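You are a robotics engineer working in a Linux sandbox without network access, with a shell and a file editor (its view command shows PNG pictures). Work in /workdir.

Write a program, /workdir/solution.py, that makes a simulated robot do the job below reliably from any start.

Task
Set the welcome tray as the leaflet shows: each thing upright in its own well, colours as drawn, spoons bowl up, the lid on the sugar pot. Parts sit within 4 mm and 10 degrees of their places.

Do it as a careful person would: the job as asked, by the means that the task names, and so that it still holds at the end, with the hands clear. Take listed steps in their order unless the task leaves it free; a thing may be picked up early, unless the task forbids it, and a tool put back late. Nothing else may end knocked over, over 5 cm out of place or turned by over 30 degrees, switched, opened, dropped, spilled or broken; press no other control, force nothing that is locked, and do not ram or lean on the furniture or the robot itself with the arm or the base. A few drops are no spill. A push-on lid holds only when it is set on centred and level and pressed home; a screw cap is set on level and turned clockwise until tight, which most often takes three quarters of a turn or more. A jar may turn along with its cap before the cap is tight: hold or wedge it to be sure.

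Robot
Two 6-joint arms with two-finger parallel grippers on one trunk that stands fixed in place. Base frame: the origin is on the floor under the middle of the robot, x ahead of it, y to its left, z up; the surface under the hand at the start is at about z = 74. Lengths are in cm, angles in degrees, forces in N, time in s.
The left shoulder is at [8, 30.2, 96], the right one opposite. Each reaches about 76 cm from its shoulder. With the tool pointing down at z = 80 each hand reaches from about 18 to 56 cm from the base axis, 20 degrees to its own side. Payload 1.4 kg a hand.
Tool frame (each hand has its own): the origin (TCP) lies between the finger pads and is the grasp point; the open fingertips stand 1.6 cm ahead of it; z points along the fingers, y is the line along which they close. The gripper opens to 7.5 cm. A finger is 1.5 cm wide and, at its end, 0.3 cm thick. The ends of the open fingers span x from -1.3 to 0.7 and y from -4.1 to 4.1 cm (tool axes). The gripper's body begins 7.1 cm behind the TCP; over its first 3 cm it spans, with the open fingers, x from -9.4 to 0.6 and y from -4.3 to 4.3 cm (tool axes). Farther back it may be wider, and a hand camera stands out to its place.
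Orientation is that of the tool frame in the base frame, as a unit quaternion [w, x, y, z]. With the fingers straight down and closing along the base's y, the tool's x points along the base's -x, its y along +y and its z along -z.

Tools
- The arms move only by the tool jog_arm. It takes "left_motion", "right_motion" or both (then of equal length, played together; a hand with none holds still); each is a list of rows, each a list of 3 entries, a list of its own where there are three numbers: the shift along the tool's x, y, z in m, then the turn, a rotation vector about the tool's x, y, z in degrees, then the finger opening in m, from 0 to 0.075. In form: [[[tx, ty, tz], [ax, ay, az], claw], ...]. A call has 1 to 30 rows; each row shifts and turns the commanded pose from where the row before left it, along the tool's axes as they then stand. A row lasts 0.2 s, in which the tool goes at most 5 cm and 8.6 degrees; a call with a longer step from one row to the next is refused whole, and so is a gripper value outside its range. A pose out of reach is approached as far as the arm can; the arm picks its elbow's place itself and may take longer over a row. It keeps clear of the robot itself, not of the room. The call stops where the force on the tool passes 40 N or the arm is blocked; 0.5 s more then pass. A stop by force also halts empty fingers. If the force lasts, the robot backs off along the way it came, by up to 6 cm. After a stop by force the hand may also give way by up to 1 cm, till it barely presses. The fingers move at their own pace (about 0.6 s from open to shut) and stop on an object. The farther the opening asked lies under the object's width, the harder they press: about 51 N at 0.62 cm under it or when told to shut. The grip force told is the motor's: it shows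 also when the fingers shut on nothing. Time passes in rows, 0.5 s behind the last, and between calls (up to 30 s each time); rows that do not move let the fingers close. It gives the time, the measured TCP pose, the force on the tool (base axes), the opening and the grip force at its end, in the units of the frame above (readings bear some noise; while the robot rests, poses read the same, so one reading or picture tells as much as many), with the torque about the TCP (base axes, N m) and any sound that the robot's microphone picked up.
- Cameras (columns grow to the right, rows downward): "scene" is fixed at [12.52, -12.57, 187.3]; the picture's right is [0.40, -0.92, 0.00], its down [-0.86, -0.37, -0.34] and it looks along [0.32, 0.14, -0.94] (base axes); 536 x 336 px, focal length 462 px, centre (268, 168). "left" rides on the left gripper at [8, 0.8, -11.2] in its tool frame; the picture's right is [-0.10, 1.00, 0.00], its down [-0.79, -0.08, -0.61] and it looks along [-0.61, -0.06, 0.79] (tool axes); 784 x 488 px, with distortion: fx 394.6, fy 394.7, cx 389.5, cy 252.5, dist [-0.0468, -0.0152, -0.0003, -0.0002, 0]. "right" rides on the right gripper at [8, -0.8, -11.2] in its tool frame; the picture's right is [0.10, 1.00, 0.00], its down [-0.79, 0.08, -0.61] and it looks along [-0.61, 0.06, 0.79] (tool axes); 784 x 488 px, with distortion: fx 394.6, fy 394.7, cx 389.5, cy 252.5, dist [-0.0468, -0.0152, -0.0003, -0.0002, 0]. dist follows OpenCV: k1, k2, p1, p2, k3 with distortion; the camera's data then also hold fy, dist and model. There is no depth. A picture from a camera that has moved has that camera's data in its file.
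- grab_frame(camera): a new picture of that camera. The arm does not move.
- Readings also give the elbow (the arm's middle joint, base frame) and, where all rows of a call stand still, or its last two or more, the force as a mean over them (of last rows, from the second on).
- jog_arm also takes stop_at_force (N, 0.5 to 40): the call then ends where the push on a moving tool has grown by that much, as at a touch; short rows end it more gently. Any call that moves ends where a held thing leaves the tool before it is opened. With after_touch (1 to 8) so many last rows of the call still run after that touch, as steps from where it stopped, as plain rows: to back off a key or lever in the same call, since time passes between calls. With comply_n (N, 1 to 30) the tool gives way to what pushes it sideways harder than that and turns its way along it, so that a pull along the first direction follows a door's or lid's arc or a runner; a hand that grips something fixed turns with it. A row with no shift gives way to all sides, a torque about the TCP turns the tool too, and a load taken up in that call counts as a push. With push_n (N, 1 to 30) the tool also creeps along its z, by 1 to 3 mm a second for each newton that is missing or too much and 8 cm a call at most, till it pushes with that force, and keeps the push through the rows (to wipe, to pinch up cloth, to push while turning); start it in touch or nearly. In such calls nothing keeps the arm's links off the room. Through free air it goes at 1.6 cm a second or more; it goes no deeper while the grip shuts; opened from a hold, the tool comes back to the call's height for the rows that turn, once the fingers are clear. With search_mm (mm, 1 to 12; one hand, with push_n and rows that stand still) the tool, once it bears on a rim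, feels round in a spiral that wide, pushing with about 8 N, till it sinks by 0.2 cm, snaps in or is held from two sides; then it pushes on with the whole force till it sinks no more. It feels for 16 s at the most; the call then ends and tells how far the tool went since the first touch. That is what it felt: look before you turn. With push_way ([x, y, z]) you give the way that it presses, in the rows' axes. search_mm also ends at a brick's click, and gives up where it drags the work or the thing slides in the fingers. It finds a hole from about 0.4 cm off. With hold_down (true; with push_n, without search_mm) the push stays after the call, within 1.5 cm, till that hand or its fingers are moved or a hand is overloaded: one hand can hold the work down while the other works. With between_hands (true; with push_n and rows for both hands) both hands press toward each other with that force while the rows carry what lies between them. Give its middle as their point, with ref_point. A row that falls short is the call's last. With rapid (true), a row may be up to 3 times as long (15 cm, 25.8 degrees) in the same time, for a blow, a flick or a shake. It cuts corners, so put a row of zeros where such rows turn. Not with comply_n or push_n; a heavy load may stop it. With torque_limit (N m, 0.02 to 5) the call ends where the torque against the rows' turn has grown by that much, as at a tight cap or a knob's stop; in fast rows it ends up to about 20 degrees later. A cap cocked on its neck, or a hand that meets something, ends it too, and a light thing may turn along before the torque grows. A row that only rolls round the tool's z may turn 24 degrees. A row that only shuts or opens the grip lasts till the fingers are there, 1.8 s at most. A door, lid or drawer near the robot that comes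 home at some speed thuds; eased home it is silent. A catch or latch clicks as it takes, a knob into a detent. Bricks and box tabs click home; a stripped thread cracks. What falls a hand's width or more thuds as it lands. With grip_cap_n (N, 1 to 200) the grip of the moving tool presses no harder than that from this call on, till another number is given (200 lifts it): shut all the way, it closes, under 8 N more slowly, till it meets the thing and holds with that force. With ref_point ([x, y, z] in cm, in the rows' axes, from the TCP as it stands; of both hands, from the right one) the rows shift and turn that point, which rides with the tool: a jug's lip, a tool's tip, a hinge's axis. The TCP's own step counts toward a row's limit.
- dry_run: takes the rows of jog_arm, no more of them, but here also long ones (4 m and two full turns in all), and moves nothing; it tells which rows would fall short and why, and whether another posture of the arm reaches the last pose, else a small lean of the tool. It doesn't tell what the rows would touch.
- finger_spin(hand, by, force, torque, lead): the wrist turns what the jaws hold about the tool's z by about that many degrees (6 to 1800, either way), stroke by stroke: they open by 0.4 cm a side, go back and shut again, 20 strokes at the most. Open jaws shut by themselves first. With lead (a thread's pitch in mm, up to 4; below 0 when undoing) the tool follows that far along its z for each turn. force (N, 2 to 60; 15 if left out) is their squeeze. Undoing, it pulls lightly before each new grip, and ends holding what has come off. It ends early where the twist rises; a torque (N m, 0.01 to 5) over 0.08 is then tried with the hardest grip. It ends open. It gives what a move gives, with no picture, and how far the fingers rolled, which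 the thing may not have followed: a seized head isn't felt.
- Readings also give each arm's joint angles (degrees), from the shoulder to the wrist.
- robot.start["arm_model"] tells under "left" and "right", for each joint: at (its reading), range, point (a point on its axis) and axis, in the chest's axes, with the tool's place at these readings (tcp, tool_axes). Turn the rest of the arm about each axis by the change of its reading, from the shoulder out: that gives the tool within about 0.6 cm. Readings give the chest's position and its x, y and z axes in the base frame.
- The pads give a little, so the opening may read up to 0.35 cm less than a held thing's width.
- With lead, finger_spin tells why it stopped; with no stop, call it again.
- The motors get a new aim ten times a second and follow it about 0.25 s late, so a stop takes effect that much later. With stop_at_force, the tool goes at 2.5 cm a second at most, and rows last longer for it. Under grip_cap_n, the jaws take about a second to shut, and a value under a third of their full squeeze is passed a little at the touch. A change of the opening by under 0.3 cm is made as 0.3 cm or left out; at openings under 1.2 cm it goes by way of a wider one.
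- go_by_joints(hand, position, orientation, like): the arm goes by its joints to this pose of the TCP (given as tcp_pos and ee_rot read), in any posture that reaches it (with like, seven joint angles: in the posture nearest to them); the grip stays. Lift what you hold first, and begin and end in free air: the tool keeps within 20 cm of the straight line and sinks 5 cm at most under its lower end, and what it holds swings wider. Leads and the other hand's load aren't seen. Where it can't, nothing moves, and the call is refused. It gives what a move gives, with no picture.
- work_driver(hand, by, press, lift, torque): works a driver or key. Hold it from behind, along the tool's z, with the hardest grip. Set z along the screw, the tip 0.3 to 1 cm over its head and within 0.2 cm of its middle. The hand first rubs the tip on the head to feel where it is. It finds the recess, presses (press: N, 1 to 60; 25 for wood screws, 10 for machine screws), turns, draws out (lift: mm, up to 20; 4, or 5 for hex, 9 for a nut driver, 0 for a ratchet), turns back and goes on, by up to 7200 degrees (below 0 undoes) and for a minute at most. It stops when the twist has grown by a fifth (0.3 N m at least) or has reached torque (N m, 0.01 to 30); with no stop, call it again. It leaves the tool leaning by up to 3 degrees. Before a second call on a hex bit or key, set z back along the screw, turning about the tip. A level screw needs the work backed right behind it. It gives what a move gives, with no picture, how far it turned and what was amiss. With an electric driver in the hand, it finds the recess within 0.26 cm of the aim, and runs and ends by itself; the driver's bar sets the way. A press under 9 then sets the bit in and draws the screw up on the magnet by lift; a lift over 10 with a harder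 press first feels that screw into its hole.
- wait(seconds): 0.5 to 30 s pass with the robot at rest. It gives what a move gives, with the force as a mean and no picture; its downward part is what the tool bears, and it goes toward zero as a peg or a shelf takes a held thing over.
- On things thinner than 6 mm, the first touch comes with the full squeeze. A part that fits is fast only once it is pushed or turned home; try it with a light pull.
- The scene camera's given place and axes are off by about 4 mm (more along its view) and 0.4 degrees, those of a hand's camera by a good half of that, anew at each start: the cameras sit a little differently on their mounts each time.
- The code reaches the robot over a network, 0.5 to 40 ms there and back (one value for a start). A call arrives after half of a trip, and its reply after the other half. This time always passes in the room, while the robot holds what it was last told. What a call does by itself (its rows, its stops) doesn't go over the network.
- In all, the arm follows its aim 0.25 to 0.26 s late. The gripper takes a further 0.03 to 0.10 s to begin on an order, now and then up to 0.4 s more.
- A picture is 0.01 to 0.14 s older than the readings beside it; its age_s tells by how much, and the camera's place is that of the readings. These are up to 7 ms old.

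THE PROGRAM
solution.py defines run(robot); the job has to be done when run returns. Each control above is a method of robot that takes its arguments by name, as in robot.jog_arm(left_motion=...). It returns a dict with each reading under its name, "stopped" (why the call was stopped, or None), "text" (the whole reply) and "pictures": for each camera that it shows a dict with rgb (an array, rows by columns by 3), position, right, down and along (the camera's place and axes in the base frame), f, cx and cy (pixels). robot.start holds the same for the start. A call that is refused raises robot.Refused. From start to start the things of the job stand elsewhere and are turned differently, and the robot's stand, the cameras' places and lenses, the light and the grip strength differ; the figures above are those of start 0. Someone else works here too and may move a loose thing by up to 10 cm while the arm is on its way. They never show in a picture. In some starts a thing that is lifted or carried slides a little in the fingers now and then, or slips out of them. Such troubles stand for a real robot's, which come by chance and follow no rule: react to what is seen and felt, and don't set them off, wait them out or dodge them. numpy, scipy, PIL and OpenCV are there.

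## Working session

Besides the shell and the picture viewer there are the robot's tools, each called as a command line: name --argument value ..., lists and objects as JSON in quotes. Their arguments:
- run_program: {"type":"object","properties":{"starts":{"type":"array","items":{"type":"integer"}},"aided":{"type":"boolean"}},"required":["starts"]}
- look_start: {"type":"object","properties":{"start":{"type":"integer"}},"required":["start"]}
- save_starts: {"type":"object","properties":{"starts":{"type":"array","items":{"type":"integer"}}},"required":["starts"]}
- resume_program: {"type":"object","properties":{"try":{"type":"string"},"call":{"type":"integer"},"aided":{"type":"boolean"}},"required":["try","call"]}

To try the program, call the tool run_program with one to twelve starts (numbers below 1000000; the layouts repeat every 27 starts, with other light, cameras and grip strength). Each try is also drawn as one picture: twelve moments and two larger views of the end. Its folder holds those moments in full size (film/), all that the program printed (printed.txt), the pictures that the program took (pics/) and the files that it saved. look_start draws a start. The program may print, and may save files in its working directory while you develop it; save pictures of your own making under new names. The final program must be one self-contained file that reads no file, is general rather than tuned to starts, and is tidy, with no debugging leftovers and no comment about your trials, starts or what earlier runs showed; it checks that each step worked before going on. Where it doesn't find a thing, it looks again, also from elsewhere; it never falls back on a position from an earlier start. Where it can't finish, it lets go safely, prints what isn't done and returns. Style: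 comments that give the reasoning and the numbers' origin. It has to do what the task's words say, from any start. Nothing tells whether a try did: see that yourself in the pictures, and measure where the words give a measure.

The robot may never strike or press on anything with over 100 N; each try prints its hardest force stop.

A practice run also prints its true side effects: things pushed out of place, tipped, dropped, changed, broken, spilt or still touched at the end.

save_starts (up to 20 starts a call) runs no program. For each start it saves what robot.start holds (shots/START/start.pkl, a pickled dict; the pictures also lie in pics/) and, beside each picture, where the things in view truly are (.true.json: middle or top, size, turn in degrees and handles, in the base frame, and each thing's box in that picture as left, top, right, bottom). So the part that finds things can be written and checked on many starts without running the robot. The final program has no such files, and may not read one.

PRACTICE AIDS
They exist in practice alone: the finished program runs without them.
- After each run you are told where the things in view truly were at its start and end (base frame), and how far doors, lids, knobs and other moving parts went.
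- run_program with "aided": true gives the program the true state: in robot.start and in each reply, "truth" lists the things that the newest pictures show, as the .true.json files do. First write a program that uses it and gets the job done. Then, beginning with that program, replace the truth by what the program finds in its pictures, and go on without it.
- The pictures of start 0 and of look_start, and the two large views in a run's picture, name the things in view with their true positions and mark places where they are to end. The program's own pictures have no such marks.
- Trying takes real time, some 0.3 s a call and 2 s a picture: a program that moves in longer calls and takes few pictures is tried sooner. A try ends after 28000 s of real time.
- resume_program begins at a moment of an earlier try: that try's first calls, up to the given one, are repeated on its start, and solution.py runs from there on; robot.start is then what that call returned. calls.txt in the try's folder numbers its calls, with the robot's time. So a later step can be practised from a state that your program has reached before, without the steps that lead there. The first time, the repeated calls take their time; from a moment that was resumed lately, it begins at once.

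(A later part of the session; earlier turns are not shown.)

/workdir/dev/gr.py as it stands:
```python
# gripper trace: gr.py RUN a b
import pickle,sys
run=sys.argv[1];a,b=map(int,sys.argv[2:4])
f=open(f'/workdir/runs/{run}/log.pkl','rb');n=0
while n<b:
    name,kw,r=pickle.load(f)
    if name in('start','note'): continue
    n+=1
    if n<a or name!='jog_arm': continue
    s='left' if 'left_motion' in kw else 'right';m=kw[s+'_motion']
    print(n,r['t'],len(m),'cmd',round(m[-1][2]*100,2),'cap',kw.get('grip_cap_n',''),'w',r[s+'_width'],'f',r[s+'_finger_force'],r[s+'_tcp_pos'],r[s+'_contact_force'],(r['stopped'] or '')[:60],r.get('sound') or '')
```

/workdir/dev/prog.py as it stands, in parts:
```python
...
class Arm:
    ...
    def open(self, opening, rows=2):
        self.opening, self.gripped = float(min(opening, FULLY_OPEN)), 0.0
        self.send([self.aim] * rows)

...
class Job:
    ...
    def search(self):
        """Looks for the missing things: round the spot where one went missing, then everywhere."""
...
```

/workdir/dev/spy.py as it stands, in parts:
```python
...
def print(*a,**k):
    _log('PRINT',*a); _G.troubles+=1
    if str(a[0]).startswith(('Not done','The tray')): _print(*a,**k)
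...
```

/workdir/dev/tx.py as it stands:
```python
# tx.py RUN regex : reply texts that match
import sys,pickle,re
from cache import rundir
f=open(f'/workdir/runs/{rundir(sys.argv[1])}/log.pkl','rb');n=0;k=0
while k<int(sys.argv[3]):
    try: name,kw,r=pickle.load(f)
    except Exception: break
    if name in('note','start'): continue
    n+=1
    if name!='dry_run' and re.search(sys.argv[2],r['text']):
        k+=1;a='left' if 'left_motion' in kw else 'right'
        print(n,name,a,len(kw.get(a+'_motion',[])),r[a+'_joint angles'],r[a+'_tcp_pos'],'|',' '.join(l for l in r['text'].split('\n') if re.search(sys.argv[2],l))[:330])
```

```bash
cd /workdir/dev; python sm.py 2 5 14
```

```text
## 022_start2 1202 END cpu 153
85 blue tea: L24w2.2 >24 True blue tea c0.78 s0.93 d0.25 err[0.01 0.01 0. ] tilt 0/0
115 green tea: L24w2.2 >22 ** True green tea c0.66 s0.95 d0.17 err[-0.02 -0.01 0.01] tilt 0/0
154 yellow tea: L36w2.2 >34 ******False ! the yellow tea does not go down there; >28spot R24w2.2 >22 True yellow tea c0.71 s0.99 d0.08 err[-0.02 0.06 -0.01] tilt 0/0
270 shortbread 1: L46w3.0 >45 True shortbread 1 c0.33 s0.99 d0.19 err[-0.07 -0.07 -0.05] tilt 0/0
302 shortbread 2: L24w1.6 >23spot R24w1.6 >23 True shortbread 2 c0.58 s0.91 d0.06 err[ 0.  0.1 -0.04] tilt 0/0
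361 milk: R36w4.2 >33 True milk c0.63 s0.86 d0.21 err[-0.07 0.01 -0.06] tilt 0/0
390 card: R0w0.2 >9 None card c0.08 s0.50 d0.09 [10.31 2.03 81.67] 
442 red jam: L-0w4.0 >0 * L5w4.0 >8 * True red jam c0.56 s0.41 d0.52 err[ 0.26 -0.27 -0.53] tilt 0/19
505 orange jam: L-0w4.0 >-3 * R17w4.0 >24 True orange jam c0.26 s0.69 d0.08 err[-0.06 0.04 0.01] tilt 0/0
569 purple jam: R24w4.0 >27 ** True purple jam c0.40 s0.61 d0.16 err[-0.01 0.09 -0.02] tilt 1/0
610 pot: R0w5.2 >-1 True pot c0.37 s0.59 d0.11 [-0.21 -5.42 78.24] 
640 lid: R12w1.3 >15
668 spoon 1: R25w2.1 >23 R8w2.1 >13 slid None >6 ** None spoon 1 c0.07 s0.20 d1.32 err[-8.79 11.31 0.94] tilt 2/2
745 spoon 2: R25w2.1 >22 * R12w2.1 >13 True spoon 2 c-0.10 s0.88 d0.08 err[ 0.02 0.01 -0.05] tilt 0/0
814 gold capsule 1: L-0w3.4 >-1 * True gold capsule 1 c0.64 s0.96 d0.10 err[-0.  0.07 0. ] tilt 1/0
847 teal capsule 1: L0w3.4 >-0 True teal capsule 1 c0.54 s0.94 d0.18 err[-0.1  0.08 -0.01] tilt 0/0
877 gold capsule 2: L-4w3.4 >-4 slid None >3 ** True gold capsule 2 c0.62 s0.98 d0.25 err[-0.03 -0.01 -0.02] tilt 0/0
921 teal capsule 2: R5w3.4 >2 True teal capsule 2 c0.53 s0.91 d0.15 err[-0.12 -0.01 -0.01] tilt 1/0
952 cup 1: R12w5.7 >11 True cup 1 c0.44 s0.61 d0.07 err[-0.03 0.05 0.05] tilt 1/0
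981 cup 2: R24w5.7 ! the cup slipped out of the fingers; S R24w5.7 ! the cup needs another grip; R0w5.7 ! the cup needs another grip; R24w5.7 ! the cup needs another grip; R24w5.7 ! the cup needs another grip; R24w5.7 ! the cup needs another grip; R0w5.7 ! the cup needs another grip; R24w5.7 >23 True cup 2 c0.35 s0.56 d0.09 err[-0.09 -0.09 0.04] tilt 1/0
1095 orange jam: L21w4.0 >26 ** S True orange jam c0.64 s0.85 d0.14 err[-0.11 0.05 0.01] tilt 0/0
1163 spoon 1: ! nothing found that can be moved there; S ! nothing found that can be moved there; S ! nothing found that can be moved there; ! purple jam, spoon 1;
## 022_start5 1098 END cpu 130
84 blue tea: L24w4.6 >23 True blue tea c0.64 s0.92 d0.03 err[-0.05 0.09 -0.02] tilt 0/0
114 green tea: L24w2.2 >25 R20w2.2 >23 True green tea c0.71 s0.94 d0.20 err[ 0.  0.03 -0. ] tilt 0/0
175 yellow tea: L36w2.2 >35 True yellow tea c0.61 s0.82 d0.04 err[-0.06 0.07 0.01] tilt 0/0
207 shortbread 1: R24w1.6 >23 slid None >25 True shortbread 1 c0.57 s0.55 d0.11 err[-0.03 -1.25 -0.51] tilt 1/27
245 shortbread 2: L12w3.0 >12spot R24w1.6 slid >35 R-6w1.6 ! the shortbread needs another grip; True c0.50 s0.93 d0.11 err[-0.11 0.89 -0.35] tilt 18/12
310 milk: R36w4.2 >34 True milk c0.62 s0.89 d0.17 err[-0.06 0.03 -0.02] tilt 0/0
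340 card: R12w0.2 slid >9 False ! the card does not go down there; >6 ! the right arm does not reach there; ! the card does not go down there; >16spot S ! nothing found that can be moved there; S ['card'] ! nothing found that can be moved there; S ['card'] ! nothing found that can be moved there; False c-0.67 s0.23 d1.38 
572 red jam: L24w4.0 >23 * True red jam c0.31 s0.60 d0.07 err[-0.07 -0.02 -0.01] tilt 1/0
602 orange jam: L-0w4.0 >3 True orange jam c0.40 s0.59 d0.05 err[-0.09 0.02 -0.02] tilt 0/0
633 purple jam: L24w4.0 >27 * True purple jam c0.34 s0.60 d0.10 err[ 0.03 0.04 -0.03] tilt 1/0
664 pot: R-0w5.2 >-2 True pot c0.59 s0.56 d0.12 err[ 0.08 -0.02 0.02] tilt 0/0
695 lid: R-0w1.3 >-1
724 spoon 1: R25w2.1 slid >28 *** None spoon 1 c0.19 s0.20 d1.33 err[0.15 0.57 4.17] tilt 2/89
784 spoon 2: R25w2.1 >23 R7w2.1 >12 slid None >13 * None spoon 2 c-0.24 s0.23 d1.35 err[ 0.02 -3.57 4.24] tilt 2/89
856 gold capsule 1: L-4w3.4 >3 * True gold capsule 1 c0.60 s0.87 d0.17 err[-0.07 -0.01 -0.02] tilt 1/0
888 teal capsule 1: L-0w3.4 >2 * True teal capsule 1 c0.55 s1.00 d0.11 err[-0.05 -0.01 -0. ] tilt 1/0
919 gold capsule 2: L0w3.4 >-1 True gold capsule 2 c0.67 s0.93 d0.21 err[-0.03 0.06 0.01] tilt 1/0
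949 teal capsule 2: R-0w3.4 >4 * True teal capsule 2 c0.48 s0.97 d0.05 err[-0.04 -0.02 -0. ] tilt 1/0
982 cup 1: R24w5.7 ! the cup needs another grip; R12w5.7 ! the cup needs another grip; R0w5.7 >0 True cup 1 c0.67 s0.50 d0.08 err[-0.15 0.09 0.06] tilt 1/0
1024 cup 2: R0w5.7 >-0 R25w5.7 ! the cup needs another grip; R23w5.7 ! the cup needs another grip; R23w5.7 ! the cup needs another grip; R23w5.7 ! the cup needs another grip; R25w5.7 ! the cup needs another grip; R25w5.7 ! the cup needs another grip; 1098 ABORT True cup 2 c0.68 s0.57 d0.13 err[-0.08 -0.02 0.15] tilt 1/0
## 022_start14  995 END cpu 130
85 blue tea: L24w4.6 >25 True blue tea c0.63 s0.96 d0.10 err[ 0.03 0.07 -0.04] tilt 0/0
115 green tea: L36w2.2 >34 * True green tea c0.64 s0.91 d0.16 err[-0.03 0.03 -0.04] tilt 0/0
146 yellow tea: L36w4.6 >37 slid None >52 ** True yellow tea c0.21 s0.86 d0.55 err[ 0.04 0.03 -0.02] tilt 0/0
194 shortbread 1: L46w3.0 >44spot L24w3.0 >25spot R24w3.0 >24 True shortbread 1 c0.41 s0.99 d0.12 err[ 0.  -0.01 -0.04] tilt 0/0
275 shortbread 2: L24w3.0 >25spot R24w1.6 >25 * True shortbread 2 c0.52 s0.69 d0.18 err[-0.04 0.05 -0.01] tilt 1/0
337 milk: R36w4.2 >35 True milk c0.52 s0.89 d0.14 err[ 0.02 0.05 -0.03] tilt 0/0
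367 card: R0w0.2 >15 None card c-0.05 s0.55 d0.09 [10.21 2.01 81.69] 
412 red jam: L24w4.0 >23 ** True red jam c0.42 s0.70 d0.07 err[-0.07 0.04 0.02] tilt 0/0
462 orange jam: L24w4.0 >26 True orange jam c0.11 s0.70 d0.11 err[-0.09 -0.07 -0.03] tilt 0/0
491 purple jam: L24w4.0 >26 **** True purple jam c0.27 s0.67 d0.41 err[-0.07 0.06 -0.03] tilt 1/0
557 pot: R0w5.2 ! the pot is not where it was; S R0w5.2 >-1 True pot c0.51 s0.63 d0.07 [-0.08 -5.39 78.22] 
611 lid: R-22w1.3 >12
640 spoon 1: R25w2.1 >23 True spoon 1 c0.17 s0.86 d0.09 err[-0.02 0.05 -0.14] tilt 1/0
671 spoon 2: R25w2.1 >24 * True spoon 2 c0.04 s0.89 d0.03 err[ 0.15 -3.97 -0.04] tilt 3/0
710 gold capsule 1: L-0w3.4 >3 True gold capsule 1 c0.58 s1.00 d0.13 err[-0.07 0.03 -0.03] tilt 1/0
742 teal capsule 1: L-0w3.4 >1 True teal capsule 1 c0.55 s0.98 d0.23 err[-0.07 0.02 -0. ] tilt 1/0
772 gold capsule 2: L3w3.4 >1 * True gold capsule 2 c0.65 s0.94 d0.20 err[0.01 0.03 0.02] tilt 1/0
802 teal capsule 2: L12w3.4 >12 True teal capsule 2 c0.51 s0.87 d0.13 err[-0.05 0.  -0.03] tilt 1/0
831 cup 1: R12w5.7 >12 True cup 1 c0.43 s0.60 d0.10 err[-0.12 -0.04 0.11] tilt 1/0
865 cup 2: R0w5.7 >0 True cup 2 c0.56 s0.55 d0.09 err[-0.09 0.05 0.06] tilt 0/0
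906 purple jam: R20w4.0 >13 * True purple jam c0.39 s0.52 d0.03 err[-0.09 0.07 -0.06] tilt 1/0
949 purple jam: R10w4.0 >-1 ! spoon 2; True purple jam c0.50 s0.49 d0.15 err[-0.06 -0.07 -0.02] tilt 0/0
```

View /workdir/runs/022_start2/film.png

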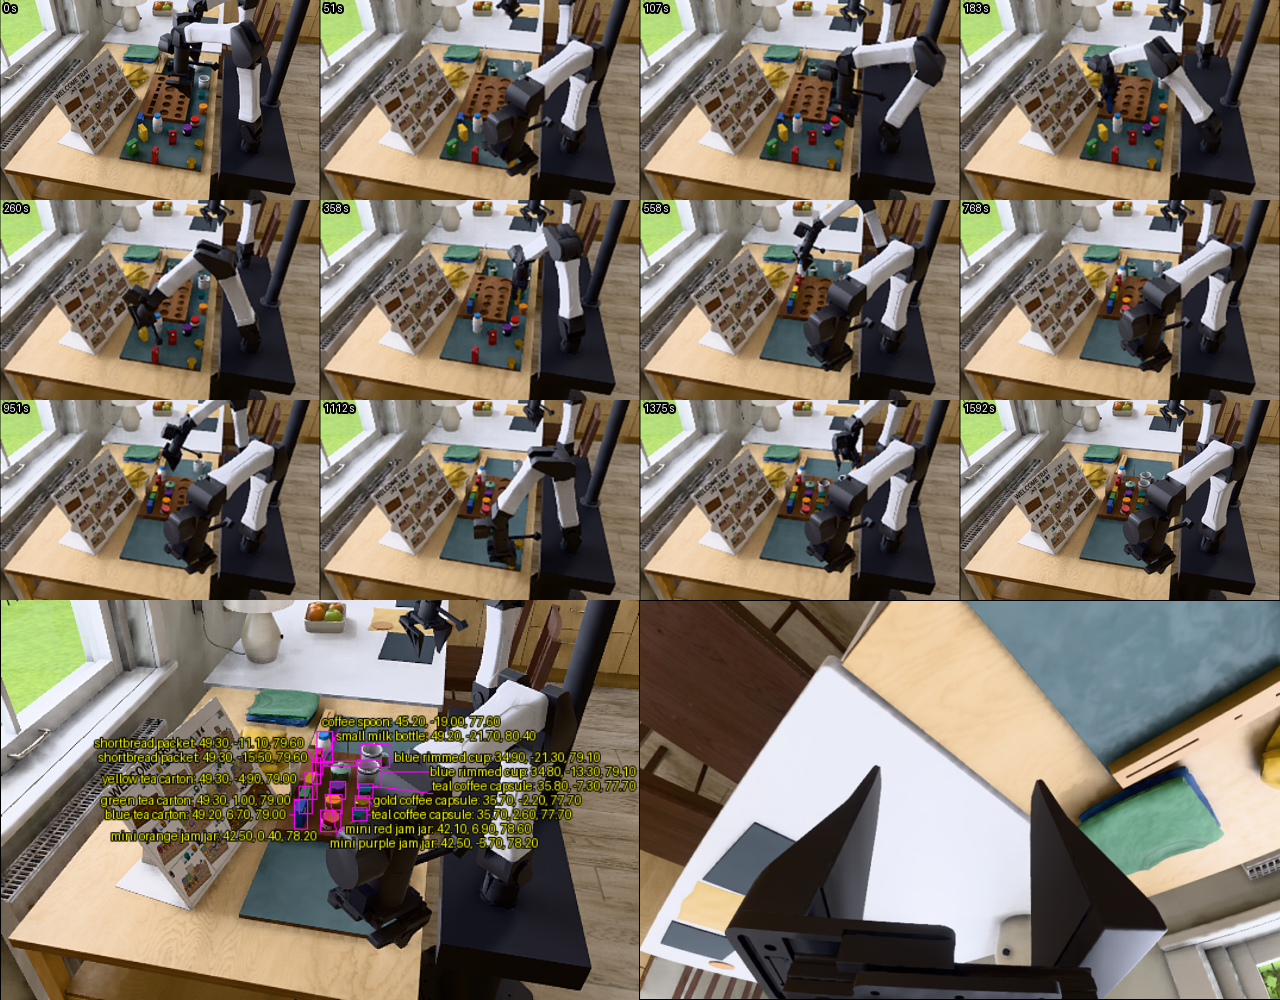

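```bash
cd /workdir/runs/022_start2; awk '$1>=154 && $1<=215' log.txt | cut -c1-150 | sed 's/  */ /g'
```

```text
 154 pic 40 left 336/0.86 d0.04,0.08
 154 confirm green tea True green tea c0.66 s0.95 d0.17 [ 6.13 8.36 79.01] err[-0.02 -0.01 0.01] tilt 0/0
 154 ===== yellow tea cpu 54
 156 PICK yellow tea left [ 5.42 30.6 78.41] lean 36 w2.2 site [0. 0. 5.4] [ -3. 29. 23. 10. -24. 37.]
 159 pic 41 left 387/0.83 d0.03,0.09
 159 confirm yellow tea True c0.62 s0.95 d0.09 err[-0.05 0.12 -0. ] tilt 0/0
 159 confirm milk True c0.60 s0.83 d0.05 err[-0.04 0.12 0. ] tilt 0/0
 162 pic 42 left 304/0.83 d0.02,0.03
 162 confirm yellow tea True c0.70 s0.97 d0.02 err[-0.03 0.11 -0.01] tilt 0/0
 162 confirm milk True c0.60 s0.82 d0.03 err[-0.03 0.09 -0. ] tilt 0/0
 163 glide [-0.16 0.07 -0.86] miss [-0.03 -0. -0. ] 0.3 
 164 glide [ 0.03 0. -1.72] miss [-0.01 0.01 0.04] 0.4 
 165 glide [ 0.01 -0.01 -0.84] miss [ 0.01 0.1 -0.04] 0.3 
 166 shut 2.12 17.1
 167 glide [0. 0. 3.] miss [ 0.01 0.03 -0.05] 0.1 [ 5.39 30.67 78.15]
 168 pic 43 left 294/0.81 d0.03,0.04
 168 load s0.82 w2.12 dh [ 0. -0.01 0.09 0.28 -1.2 -0.15] foot [ 5.52 30.5 78.06] err[ 0.14 -0. -0.04] tilt 1/1
 170 PUT [ 6.05 2.6 75.8 ] 1.6 lean 34 [-34. 58. -31. 43. -28. 51.]
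 171 pic 44 left 184/0.63 d0.09,0.13
 171 load s0.95 w2.12 dh [-0.09 -0.03 0.29 0.67 -3.47 -0.75] foot [ 6.07 2.29 79.84] err[ 0.14 -0.15 -0.06] tilt 2/1
 172 glide [-0.06 0.07 -1.4 ] miss [0.01 0.12 0.17] 0.2 [ 6.06 2.72 78.57]
 173 glide [-0.01 -0.12 -0.67] miss [-0.04 0.09 -0.02] 0.2 [ 6. 2.69 77.88]
 174 pic 45 left 213/0.72 d0.04,0.07
 174 load s0.92 w2.12 dh [ 0. 0. 0. -0.01 -0.02 0.01] foot [ 6.1 2.53 77.95] err[-0.05 -0.33 -0.15] tilt 0/4
 175 glide [-0.05 0.06 -0.29] miss [-0.03 0.09 -0.04] 0.2 [ 6. 2.71 77.61]
 176 glide [ 0.03 -0.09 -0.71] miss [-0.03 -0.01 0.11] 0.1 [ 6.01 2.6 77. ]
 177 glide [ 0.03 0.01 -0.5 ] miss [-0.02 0.01 0.48] 0.1 [ 6.02 2.61 76.99]
 178 stir 0.15 [ 6.07 2.57 77.03]
 179 glide [-0.02 0.03 -0.5 ] miss [-0.05 -0.03 0.47] 0.0 [ 6. 2.57 77. ]
 180 glide [0.05 0.03 2.6 ] miss [-0.04 -0.04 -0.44] 0.2 [ 5.99 2.56 79.16]
 181 pic 46 left 243/0.82 d0.03,0.05
 181 load s0.85 w2.12 dh [-0.02 0. 0.05 0.01 -1.07 -0.2 ] foot [ 6. 2.31 79.14] err[-0.03 -0.3 -0.16] tilt 1/4
 182 glide [ 0.02 0.18 -0.72] miss [-0.09 -0.07 -0.23] 0.2 [ 5.97 2.55 78.17]
 183 glide [ 0.09 0.07 -0.27] miss [-0.06 -0.08 -0.03] 0.3 [ 5.97 2.51 77.87]
 184 pic 47 left 244/0.83 d0.03,0.04
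 184 load s0.90 w2.12 dh [-0.02 0. 0.06 0. -1.05 -0.18] foot [ 6.05 2.38 77.93] err[ 0.01 -0.28 -0.17] tilt 0/5
 185 glide [-0.01 0.2 -0.28] miss [-0.06 0.09 -0.2 ] 0.3 [ 6.01 2.71 77.45]
 186 glide [ 0.06 -0.09 -0.55] miss [-0.05 -0.03 0.04] 0.2 [ 6.02 2.58 76.94]
 187 glide [ 0.05 0.03 -0.5 ] miss [-0.01 -0.01 0.49] 0.2 [ 6.06 2.6 76.93]
 188 stir 0.18 [ 6.1 2.5 76.93]
 189 glide [-0.04 0.09 -0.5 ] miss [ 0.06 -0.09 0.51] 0.2 [ 6.12 2.49 76.94]
 190 glide [-0.06 0.09 2.66] miss [-0.03 -0.03 -0.14] 0.4 [ 5.99 2.58 79.46]
 191 pic 48 left 243/0.82 d0.03,0.04
 191 load s0.81 w2.11 dh [-0.2 0.01 -0.12 -0.15 -2.61 0.14] foot [ 6.01 2.32 79.71] err[-0.04 -0.36 0.51] tilt 2/4
 192 glide [ 0.05 0.28 -1.29] miss [-0.08 0.07 -0.09] 0.1 [ 5.98 2.82 78.31]
 193 glide [ 0.08 -0.07 -0.41] miss [-0.04 -0.03 0.03] 0.5 [ 5.98 2.71 77.93]
 194 pic 49 left 247/0.85 d0.01,0.01
 194 load s0.83 w2.11 dh [-0.07 0.01 0.09 -0.25 -2.15 0.2 ] foot [ 6.02 2.66 77.7 ] err[-0.02 -0.33 0.3 ] tilt 0/6
 195 glide [ 0.01 0.12 -0.05] miss [-0.06 -0.02 -0.11] 0.2 [ 6. 2.74 77.53]
 196 glide [ 0.06 0.02 -0.64] miss [-0.01 -0.08 0.47] 0.1 [ 6.05 2.66 77.37]
 197 stir 0.21 [ 6.04 2.72 77.34]
 198 glide [ 0.03 0.01 -0.5 ] miss [-0.03 -0.03 0.51] 0.2 [ 6.04 2.7 77.35]
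 199 glide [0.03 0.03 2.25] miss [ 0.03 -0.03 0.2 ] 0.1 [ 6.08 2.73 79.8 ]
 200 pic 50 left 254/0.85 d0.04,0.04
 200 load s0.85 w2.11 dh [-0.1 -0.01 -0.1 0.19 -0.87 -0.12] foot [ 6.06 2.51 79.94] err[ 0.02 -0.31 0.44] tilt 1/6
 201 glide [-0.05 -0.15 -1.52] miss [0. 0.13 0.04] 0.2 [ 6.04 2.59 78.44]
 202 glide [-0. -0.13 -0.54] miss [-0.06 -0.04 -0.04] 0.2 [ 5.95 2.41 77.86]
 203 pic 51 left 233/0.82 d0.02,0.03
 203 load s0.92 w2.11 dh [-0.05 -0.03 0.13 0.39 -2.07 -0.28] foot [ 6. 2.12 77.69] err[-0.13 -0.48 0.19] tilt 1/6
 204 glide [-0. 0.19 -0.02] miss [ 0. -0.06 -0.02] 0.1 [ 6.03 2.4 77.63]
 205 glide [-0. 0.06 -0.73] miss [-0.01 -0.01 0.34] 0.3 [ 6.01 2.42 77.24]
 206 stir 0.24 [ 5.94 2.33 77.17]
 207 glide [ 0.1 0.09 -0.5 ] miss [-0.05 -0.02 0.48] 0.2 [ 5.99 2.42 77.15]
 208 glide [0.05 0.02 2.45] miss [ 0.1 -0.05 0.05] 0.2 [ 6.15 2.39 79.66]
 209 pic 52 left 241/0.82 d0.05,0.05
 209 load s0.78 w2.11 dh [-0.01 0. -0.02 -0.02 0.17 0.07] foot [ 6.14 2.27 79.71] err[-0.01 -0.39 0.21] tilt 0/8
 210 glide [-0.06 0.61 -1.31] miss [-0.17 -0.18 -0.13] 0.2 [ 5.89 2.74 78.26]
 211 glide [ 0.17 0.18 -0.37] miss [-0.06 -0.02 -0. ] 0.2 [ 6.02 2.9 77.9 ]
 212 pic 53 left 245/0.87 d0.03,0.04
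 212 load s0.88 w2.11 dh [-0.15 -0.01 -0.03 0.23 -2.17 -0.12] foot [ 6.07 2.51 78.05] err[-0.07 -0.63 0.25] tilt 2/8
 213 glide [-0.02 0.15 -0.36] miss [0.22 0.01 0.39] 1.0 [ 6.35 2.83 78.05]
 214 glide [-0.22 -0.01 -1.14] miss [ 0.18 -0.05 0.94] 0.6 [ 6.3 2.8 77.85]
 215 stir 0.27 [ 6.27 2.76 77.72]
```

```bash
cd /workdir/dev; cat > ld.py <<'E'
# per carry: sequence of hold errors
import sys,re,glob
def rd(r): return '/workdir/runs/'+r if 'start' in r else sorted(glob.glob(f'/workdir/runs/*_start{r}'))[-1]
for r in sys.argv[1:]:
    print('##',r);o=[]
    for l in open(rd(r)+'/log.txt'):
        if 'PICK' in l:
            if len(o)>1: print(' '.join(o))
            m=re.search(r'(\d+) PICK (.*) (left|right).*lean (\S+) w(\S+)',l);o=[f'{m[1]} {m[2]} {m[3][0].upper()}{m[4]}w{m[5]}:']
        elif ' load ' in l:
            m=re.search(r'err\[(.*)\] tilt (\d+)/(\d+)',l)
            if m and len(o)<9:
                e=[float(x) for x in m[1].split()];o.append(('S' if 'SLID' in l else '')+f'({10*e[0]:.0f},{10*e[1]:.0f},{10*e[2]:.0f}|{m[2]}/{m[3]})')
        elif ' stir' in l and len(o)<9: o.append('*')
    print(' '.join(o))
E
python ld.py 2 5 14
```

```text
## 2
87 blue tea L24w2.2: (1,1,-0|1/1) (1,-1,-0|1/1) (0,-1,-1|0/0)
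117 green tea L24w2.2: (-1,2,-1|2/0) (0,0,-0|2/2) (0,0,-1|0/0) * (0,-0,-0|0/1) (1,-0,-0|0/1) *
156 yellow tea L36w2.2: (1,-0,-0|1/1) (1,-2,-1|2/1) (-0,-3,-2|0/4) * (-0,-3,-2|1/4) (0,-3,-2|0/5) * (-0,-4,5|2/4)
241 yellow tea R24w2.2: (-0,0,-1|2/0) (0,-0,-1|1/2) (-0,1,-0|0/2)
274 shortbread L46w3.0: (0,-0,0|1/0) (1,1,-2|1/1) (0,0,-2|0/2)
304 shortbread L24w1.6: (-1,0,-1|2/1) (1,1,-0|0/2)
333 shortbread R24w1.6: (-0,1,-0|1/0) (-0,2,-1|1/1) (0,1,-1|0/1)
363 milk R36w4.2: (-0,-0,0|1/2) (-0,0,-1|1/4) (-0,0,-1|1/3)
444 red jam L-0w4.0: (-1,0,-1|0/0) (-0,0,-1|1/1) (-1,-0,-1|0/1) *
476 red jam L5w4.0: (1,1,-5|11/0) (2,-1,-4|2/10) (2,-2,-5|0/12) *
507 orange jam L-0w4.0: (-3,-1,1|6/0) (1,1,1|1/6) (1,1,1|0/5) *
540 orange jam R17w4.0: (-0,1,1|3/1) (-1,0,0|1/2) (-1,-0,-0|0/3)
571 purple jam R24w4.0: (-0,-0,1|3/1) (-0,-0,1|0/2) (-1,1,1|1/2) * (-1,0,1|0/2) (-1,-0,1|0/3) *
670 spoon R25w2.1: (-1,-46,27|2/2) (-98,114,41|0/2) (-99,113,23|0/2)
700 spoon R8w2.1: (-96,112,32|5/2) (-98,112,37|1/2) S(-84,114,15|6/2) (-99,113,40|0/2) (-98,113,24|0/2) * (-98,113,40|0/2) (-98,113,23|0/2)
747 spoon R25w2.1: (0,1,-1|1/1) (-0,1,-0|1/1) (-0,0,-1|0/0) * (-0,1,-0|1/1) (0,0,-0|0/0)
786 spoon R12w2.1: (-1,0,-0|2/1) (0,1,-0|1/1) (0,0,-1|0/0)
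818 gold capsule L-0w3.4: (-2,-1,0|2/1) (0,-0,-1|1/2) (0,0,-1|0/2) *
849 teal capsule L0w3.4: (-0,-0,-1|4/0) (-1,-1,-3|2/4) (-1,-0,-2|0/2)
879 gold capsule L-4w3.4: (-3,2,2|3/2) (2,1,2|1/4) S(1,2,1|6/3) (-2,0,1|1/3) (-2,0,1|0/2) * (-2,0,1|2/4) (-3,-0,1|0/3)
925 teal capsule R5w3.4: (0,-0,1|3/0) (-2,1,0|1/3) (-2,1,1|0/2)
954 cup R12w5.7: (-1,1,0|1/0) (-0,1,0|0/1) (-0,1,1|0/1)
1055 cup R24w5.7: (0,1,0|1/1) (-0,-2,-0|0/1) (-1,-2,-0|0/1)
1099 orange jam L21w4.0: (-1,-0,1|3/1) (-1,0,0|1/2) (-1,0,1|0/3) * (-1,0,0|0/2) (-2,-0,1|0/2) *
## 5
86 blue tea L24w4.6: (1,2,1|0/1) (0,1,0|1/1) (1,1,-0|0/1)
116 green tea L24w2.2: (1,-0,-0|2/1) (0,-1,-0|0/1) (-0,-1,-0|0/1)
147 green tea R20w2.2: (-0,1,-0|1/1) (-0,2,0|1/1) (-1,1,-1|0/0)
179 yellow tea L36w2.2: (0,1,-0|1/0) (1,-0,-0|1/1) (0,0,0|0/0)
211 shortbread R24w1.6: (-1,0,0|1/1) (-1,0,-0|0/1) S(-1,6,-17|2/1) (-1,6,-17|2/2) (-0,6,-17|0/2)
249 shortbread L12w3.0: (1,2,1|1/1) (0,0,-0|0/0)
276 shortbread R24w1.6: S(3,9,-5|11/0) (-2,10,-4|1/11) (-2,10,-4|0/11)
312 milk R36w4.2: (-1,-2,0|1/3) (-2,-0,0|1/4) (-2,-2,-0|1/4)
574 red jam L24w4.0: (0,1,-0|1/1) (-1,1,1|2/1) (-2,1,0|0/1) *
604 orange jam L-0w4.0: (0,-1,-2|3/0) (0,0,-1|0/3) (-0,1,-1|0/3)
635 purple jam L24w4.0: (0,1,0|3/0) (0,1,0|1/2) (-0,1,-0|0/3) *
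668 pot R-0w5.2: (-0,-0,2|1/1) (1,-1,2|0/1)
726 spoon R25w2.1: S(9,2,-6|4/2) (10,1,-6|0/5) (10,1,-5|0/5) * (14,2,-5|1/1) (14,2,-6|0/2) * (17,2,-5|1/8)
786 spoon R25w2.1: (87,-158,62|2/89) (-10,-38,68|1/89) (-10,-37,56|0/89)
816 spoon R7w2.1: (-6,-37,62|5/89) S(-5,-37,61|2/89) (-10,-36,72|1/89) (-9,-37,57|0/89) * (-11,-37,70|2/89) (-10,-36,56|0/89)
860 gold capsule L-4w3.4: (-0,-0,1|2/1) (-1,-0,1|0/3) (-1,0,2|1/3) *
890 teal capsule L-0w3.4: (-1,0,0|3/0) (-0,0,-1|0/3) (-0,0,-0|1/3) *
921 gold capsule L0w3.4: (-1,-0,-0|2/1) (-0,1,-0|2/2) (0,1,0|0/4)
954 teal capsule R-0w3.4: (-1,-1,2|3/0) (-1,1,1|2/4) (-1,1,1|0/2) *
996 cup R0w5.7: (-0,1,1|1/0) (-1,0,1|0/1) (-1,1,1|0/1)
1026 cup R0w5.7: (7,-12,1|0/0) (-12,10,1|0/0) (-12,10,1|0/1)
1094 cup R25w5.7:
## 14
87 blue tea L24w4.6: (2,0,-1|2/0) (2,-0,-1|1/2) (2,-1,-1|0/2)
117 green tea L36w2.2: (1,-2,-1|3/1) (1,-0,-1|1/3) (0,-1,-1|0/3) *
148 yellow tea L36w4.6: (0,-1,-1|2/1) (0,1,-0|0/2) S(10,-0,-7|15/2) (11,0,-4|1/13) (11,0,-3|0/14) * (13,0,-3|1/14) (12,1,-4|0/13)
196 shortbread L46w3.0: (1,0,-1|2/1) (0,-0,-1|1/2)
221 shortbread L24w3.0: (2,-1,-1|1/1) (0,-1,-1|0/1)
248 shortbread R24w3.0: (0,1,-0|1/1) (1,-0,-1|0/0) (1,-0,-1|1/1)
279 shortbread L24w3.0: (0,0,1|2/1) (1,0,-0|1/1)
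307 shortbread R24w1.6: (-0,0,0|1/0) (0,1,-1|1/1) (0,2,-1|0/0) *
339 milk R36w4.2: (-0,-0,-0|0/2) (-0,0,-1|1/2) (-0,1,-0|1/2)
416 red jam L24w4.0: (-0,0,-0|1/1) (-1,1,0|1/1) (-1,0,0|0/0) * (-2,1,0|2/0) (-2,0,1|0/2) * (-2,0,1|0/2)
464 orange jam L24w4.0: (-0,0,0|3/1) (-1,0,0|0/2) (-1,-0,1|0/3)
493 purple jam L24w4.0: (0,1,1|2/0) (-0,2,1|0/2) (-1,1,1|0/2) * (-1,2,1|0/2) (-1,1,2|0/2) * (-1,2,1|0/2)
642 spoon R25w2.1: (-0,1,0|1/2) (-0,1,0|0/0) (-0,1,-0|0/0)
673 spoon R25w2.1: (95,-160,26|1/0) (-0,-43,33|1/0) (-2,-40,23|0/0) * (-3,-41,38|0/0) (-1,-40,23|0/0)
714 gold capsule L-0w3.4: (-1,-1,1|3/0) (-1,-0,-0|1/2) (-1,-0,0|0/2)
744 teal capsule L-0w3.4: (-2,-0,2|2/0) (-2,-0,1|1/2) (-2,-0,2|0/3)
774 gold capsule L3w3.4: (-1,-1,1|1/3) (0,1,1|1/2) (0,1,1|0/2) *
804 teal capsule L12w3.4: (-0,0,0|5/1) (0,-1,-1|2/5) (-0,-1,-1|0/3)
835 cup R12w5.7: (-0,-0,1|1/0) (-1,1,1|0/1) (-1,0,-0|0/1)
867 cup R0w5.7: (0,2,1|2/2) (-1,0,2|1/0) (-1,-0,1|0/0)
908 purple jam R20w4.0: (-0,1,-2|3/0) (0,1,-1|1/2) (0,0,-1|0/3) *
951 purple jam R10w4.0: (0,1,-1|1/1) (0,0,-0|0/0) (0,-0,-1|0/0)
```

```bash
cd /workdir/runs/022_start2; awk '$1>=981 && $1<=1060' log.txt | grep -v glide | cut -c1-140 | sed 's/  */ /g'; cd ../022_start5; grep -E "cup" log.txt | cut -c1-140 | sed 's/  */ /g' | head -40; cat /workdir/dev/ov.py /workdir/dev/ovx.py
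```

```text
 981 pic 204 right 158/0.79 d0.02,0.02
 981 confirm cup True cup 1 c0.44 s0.61 d0.07 [-7.33 -5.76 79.17] err[-0.03 0.05 0.05] tilt 1/0
 981 ===== cup 2 cpu 111
 983 PICK cup right [-17.24 -14.1 78.15] lean 24 w5.7 site [0. 0. 4.4] [ 15. -1. 62. 15. 18. -48.]
 986 pic 205 right 172/0.81 d0.03,0.06
 986 confirm cup True c0.61 s0.56 d0.08 err[-0.04 0.01 -0. ] tilt 0/0
 989 pic 206 right 143/0.82 d0.03,0.07
 989 confirm cup True c0.61 s0.57 d0.01 err[-0.03 0.01 -0.01] tilt 0/0
 993 shut 5.67 17.4
 994 PRINT cup 2: the cup slipped out of the fingers
 996 SEARCH ['cup']
 999 pic 207 right 145/0.58 d0.03,0.07
1002 pic 208 right 166/0.57 d0.02,0.04
1005 pic 209 right 175/0.69 d0.05,0.19
1008 pic 210 right 152/0.67 d0.03,0.04
1008 SEARCHED, missing []
1010 PICK cup right [-17.32 -13.88 78.13] lean 24 w5.7 site [0. 0. 4.4] [ 14. 5. 54. 30. 24. -86.]
1013 pic 211 right 92/0.54 d0.03,0.06
1013 confirm cup True c0.54 s0.66 d0.07 err[ 0.01 0.07 -0. ] tilt 0/0
1016 pic 212 right 63/0.52 d0.01,0.02
1016 confirm cup True c0.58 s0.66 d0.02 err[-0.81 2. 0. ] tilt 0/0
1016 PRINT cup 2: the cup needs another grip
1019 PICK cup right [-17.31 -13.83 78.1 ] lean 0 w5.7 site [0. 0. 4.4] [ 26. 14. 44. 33. 1. -23.]
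1022 pic 213 right 100/0.71 d0.04,0.07
1022 confirm cup True c0.46 s0.63 d0.07 err[ 0.04 0. -0.01] tilt 0/0
1022 PRINT cup 2: the cup needs another grip
1025 PICK cup right [-17.29 -13.89 78.09] lean 24 w5.7 site [0. 0. 4.4] [ 14. 2. 57. 23. 23. -71.]
1028 pic 214 right 111/0.63 d0.02,0.03
1028 confirm cup True c0.52 s0.62 d0.07 err[-0.01 0.05 -0. ] tilt 0/0
1031 pic 215 right 115/0.66 d0.02,0.04
1031 confirm cup True c0.53 s0.61 d0.01 err[-0.34 2.04 0.01] tilt 0/0
1031 PRINT cup 2: the cup needs another grip
1034 PICK cup right [-17.28 -13.83 78.1 ] lean 24 w5.7 site [0. 0. 4.4] [ 30. 7. 52. 34. -23. 96.]
1037 pic 216 right 104/0.70 d0.03,0.04
1037 confirm cup True c0.43 s0.66 d0.03 err[ 0.04 0.03 -0. ] tilt 0/0
1037 PRINT cup 2: the cup needs another grip
1040 PICK cup right [-17.27 -13.86 78.1 ] lean 24 w5.7 site [0. 0. 4.4] [ 14. 9. 50. 37. 23. -103.]
1043 pic 217 right 94/0.71 d0.01,0.03
1043 confirm cup True c0.26 s0.63 d0.07 err[-0.02 0.06 -0. ] tilt 0/0
1046 pic 218 right 79/0.69 d0.01,0.02
1046 confirm cup True c0.38 s0.63 d0.02 err[-1.07 1.87 -0. ] tilt 0/0
1046 PRINT cup 2: the cup needs another grip
1049 PICK cup right [-17.31 -13.82 78.09] lean 0 w5.7 site [0. 0. 4.4] [ 28. 13. 45. 33. 1. -36.]
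1052 pic 219 right 103/0.82 d0.03,0.05
1052 confirm cup True c0.48 s0.64 d0.07 err[ 0.05 0.02 -0.01] tilt 0/0
1052 PRINT cup 2: the cup needs another grip
1055 PICK cup right [-17.27 -13.87 78.1 ] lean 24 w5.7 site [0. 0. 4.4] [ 17. -3. 64. 11. 15. -37.]
1058 pic 220 right 175/0.68 d0.02,0.05
1058 confirm cup True c0.53 s0.54 d0.07 err[ 0.02 0.08 -0. ] tilt 0/0
 84 found cup [-14.35 -25.76 78.14] c0.53 s0.62 err[0.03 0.1 0.05] tilt 0/0
 84 found cup [ -3.35 -23.91 78.13] c0.49 s0.64 err[ 0.02 -0.04 0.03] tilt 0/0
 444 confirm cup True c0.45 s0.50 d0.09 err[ 0.08 -1.9 0.02] tilt 0/0
 444 confirm cup True c0.49 s0.70 d0.14 err[-0.13 0.06 0.02] tilt 0/0
 456 confirm cup True c0.46 s0.53 d0.17 err[ 0.17 -1.72 0.01] tilt 0/0
 456 confirm cup True c0.43 s0.72 d0.12 err[-0.21 0.1 0.01] tilt 0/0
 512 confirm cup True c0.51 s0.63 d0.25 err[ 0.49 -1.74 0.02] tilt 0/0
 512 confirm cup True c0.68 s0.66 d0.26 err[0.03 0.04 0.02] tilt 0/0
 572 confirm cup True c0.51 s0.67 d0.02 err[ 0.26 -1.89 0.04] tilt 0/0
 572 confirm cup True c0.53 s0.70 d0.09 err[-0.04 -0.03 0.04] tilt 0/0
 671 confirm cup True c0.23 s0.64 d0.05 err[-0.16 -1.98 -0. ] tilt 0/0
 674 confirm cup True c-0.05 s0.66 d0.03 err[-0.2 -2. -0.02] tilt 0/0
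 700 confirm cup True c0.40 s0.65 d0.03 err[-0.16 -1.97 -0. ] tilt 0/0
 703 confirm cup True c0.46 s0.46 d0.10 err[-0.03 -1.91 0.01] tilt 0/0
 819 confirm cup True c0.59 s0.60 d0.06 err[-0.03 -0.02 -0. ] tilt 0/0
 822 confirm cup True c0.59 s0.63 d0.02 err[-0.01 -0.03 -0. ] tilt 0/0
 982 ===== cup 1 cpu 116
 984 PICK cup right [-14.35 -25.73 78.11] lean 24 w5.7 site [0. 0. 4.4] [-18. 0. 57. 28. 24. -77.]
 987 confirm cup True c0.36 s0.63 d0.09 err[-0.08 0.04 -0. ] tilt 0/0
 987 confirm cup True c0.41 s0.68 d0.06 err[ 0.06 -0.23 -0. ] tilt 0/0
 987 PRINT cup 1: the cup needs another grip
 990 PICK cup right [-14.4 -25.8 78.1] lean 12 w5.7 site [0. 0. 4.4] [-10. 0. 56. 26. -9. 49.]
 993 confirm cup True c0.31 s0.63 d0.06 err[ 0.72 -1.27 -0. ] tilt 0/0
 993 confirm cup True c0.44 s0.73 d0.04 err[ 0.08 -0.03 0. ] tilt 0/0
 993 PRINT cup 1: the cup needs another grip
 996 PICK cup right [ -3.3 -23.9 78.1] lean 0 w5.7 site [0. 0. 4.4] [-6. 30. 18. 43. 0. 26.]
 999 confirm cup True c0.43 s0.62 d0.06 err[ 0.02 -0.02 -0. ] tilt 0/0
1002 confirm cup True c0.41 s0.70 d0.01 err[ 0.02 -0.03 -0.01] tilt 0/0
1024 confirm cup True cup 1 c0.67 s0.50 d0.08 [-7.35 -5.75 79.15] err[-0.15 0.09 0.06] tilt 1/0
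1024 ===== cup 2 cpu 121
1026 PICK cup right [-14.34 -25.81 78.09] lean 0 w5.7 site [0. 0. 4.4] [-18. 7. 50. 34. 0. 58.]
1030 confirm cup True c0.45 s0.61 d0.02 err[ 0.68 -1.33 -0. ] tilt 0/0
1033 confirm cup True c0.49 s0.59 d0.02 err[ 0.69 -1.34 -0. ] tilt 0/0
1056 confirm cup True cup 2 c0.68 s0.57 d0.13 [ -7.4 -13.9 79.26] err[-0.08 -0.02 0.15] tilt 1/0
1058 PICK cup right [ -7.4 -13.9 79.26] lean 25 w5.7 site [0. 0. 4.4] [ 9. 16. 35. 37. 25. -84.]
1061 confirm cup True cup 2 c0.51 s0.63 d0.06 [ -7.39 -13.95 79.22] err[-0.04 -0.07 0.1 ] tilt 1/0
1064 confirm cup True cup 2 c0.59 s0.56 d0.07 [ -7.39 -13.9 79.17] err[0.38 1.94 0.08] tilt 1/0
1064 PRINT cup 2: the cup needs another grip
1067 PICK cup right [ -7.39 -13.9 79.17] lean 23 w5.7 site [0. 0. 4.4] [ 23. 14. 37. 35. -22. 82.]
1070 confirm cup True cup 2 c0.46 s0.60 d0.10 [ -7.3 -13.94 79.15] err[ 0.08 -0.05 0.06] tilt 1/0
# ov.py RUN pic[:name[:radius]] ...   overlays of believed outlines
from prog import *
import vz,sys,glob
from cache import frames,pic
def draw(f,name=None,R=None,n=480,marks=True):
    v=View(pic(f),f['pose']);T=[Thing(a,p) for a,p,_ in f['things']];T+=[Thing(a,p) for a,p,_ in f['first'] if a not in [t.name for t in T]]
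    if name:
        th=min([t for t in T if t.name.startswith(name)],key=lambda t:np.linalg.norm(t.centre-v.eye))
        u=v.project(th.centre);R=(R or th.kind.size*1.3)*v.lens.focal[0]/((th.centre-v.eye)@v.pose[:3,2]);k=n/2/R;size=(n,n)
    else: u=np.array([392,244]);k=1;size=(784,488)
    o=np.array(size)/2
    im=cv2.warpAffine(v.rgb,np.array([[k,0,o[0]-k*u[0]],[0,k,o[1]-k*u[1]]]),size,flags=cv2.INTER_CUBIC)
    bl=[b for t in T for b in t.blockers(0)]
    if marks:
      for t in T:
        for p in (v.project(outline(t.kind,t.pose,v,FIXED+[b for o2 in T if o2 is not t for b in o2.blockers(0)])[0])-u)*k+o: cv2.circle(im,tuple(int(round(x)) for x in p),int(k>1.5),(255,0,255),-1)
      P=LANDMARKS[LANDMARKS[:,9]==0,:3];P=P[v.sees(P,bl)]
      for p in (v.project(P)-u)*k+o: cv2.circle(im,tuple(int(round(x)) for x in p),int(k>1.5),(0,255,255),-1)
    return im[::-1,::-1]
if __name__=='__main__':
    F=frames(sys.argv[1]);ims=[];lab=[]
    for a in sys.argv[2:]:
        p=a.lstrip('-').split(':');ims.append(draw(F[int(p[0])],p[1] if len(p)>1 else None,float(p[2]) if len(p)>2 else None,marks=a[0]!='-'));lab.append(a)
    vz.mont(ims,min(len(ims),3 if ims[0].shape[1]<500 else 2),labels=lab)
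# ovx.py run/pic[:name[:radius]] ...  overlays from several runs
from ov import *
ims=[];lab=[];C={}
for a in sys.argv[1:]:
    r,b=a.lstrip('-').split('/');p=b.split(':')
    if r not in C: C={r:frames(r)}
    ims.append(draw(C[r][int(p[0])],p[1] if len(p)>1 else None,float(p[2]) if len(p)>2 else None,n=400,marks=a[0]!='-'));lab.append(a)
vz.mont(ims,min(len(ims),4 if ims[0].shape[1]<500 else 2),labels=lab)
```

```bash
cd /workdir/dev; export OMP_NUM_THREADS=1; cat cache.py; python gr.py 022_start2 992 996; python tx.py 022_start2 "left the tool" 3; python ovx.py 022_start2/211:cup:7 022_start2/212:cup:7 022_start2/213:cup:7 022_start2/215:cup:7 022_start2/217:cup:7 022_start2/218:cup:7 022_start2/220:cup:7 022_start2/206:cup:7
```

```text
# cache.py RUN: per-picture cache of a run (png-encoded) for quick access
import sys,pickle,os,glob,cv2
def rundir(r):
    return r if 'start' in r else sorted(glob.glob(f'/workdir/runs/*_start{r}'))[-1].split('/')[-1]
def frames(run):
    run=rundir(run);p=f'/workdir/data/r{run}.pkl'
    if os.path.exists(p): return pickle.load(open(p,'rb'))
    f=open(f'/workdir/runs/{run}/log.pkl','rb');out={};last=None
    while True:
        try: name,kw,r=pickle.load(f)
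        except Exception: break
        if name=='grab_frame': pic=list(r['pictures'].values())[0];tr=r.get('truth');cam=kw['camera']
        if name in('jog_arm','start'): last=r
        if name=='note' and kw['kind']=='state':
            if kw['pose'] is not None: out[kw['pic']]=dict(pose=kw['pose'],truth=tr,cam=cam,pic=pic,first=kw['things'],extra=kw.get('extra'),width=last[cam+'_width'])
            if kw['pic'] in out: out[kw['pic']]['things']=kw['things']
    return out
def pic(f): return {**f['pic'],'rgb':cv2.imdecode(f['pic']['rgb'],1)}
992 1320.2 4 cmd 7.5 cap  w 7.25 f 0.1 [25.76, -21.9, 79.88] [0.4, -0.2, 0.9]  
993 1322.8 4 cmd 0.0 cap 20.0 w 5.67 f 17.4 [25.67, -22.01, 79.76] [0.0, 0.4, 0.0]  
994 1325.7 7 cmd 0.0 cap  w 3.02 f 0.1 [25.84, -22.0, 82.99] [0.0, 0.0, -0.4] stopped in row 7 (right hand): the held thing left the tool; 
995 1326.8 2 cmd 4.22 cap  w 4.22 f 0.0 [25.83, -21.96, 82.99] [0.5, -0.3, 0.2]  
996 1328.8 7 cmd 4.22 cap  w 4.22 f 0.0 [25.67, -21.93, 89.67] [-0.2, 0.4, -1.5]  
994 jog_arm right 7 [15.0, -8.1, 0.0, 148.3, 26.8, 69.7, -49.3] [25.84, -22.0, 82.99] | stopped in row 7 (right hand): the held thing left the tool; the commanded pose is now the measured one
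```

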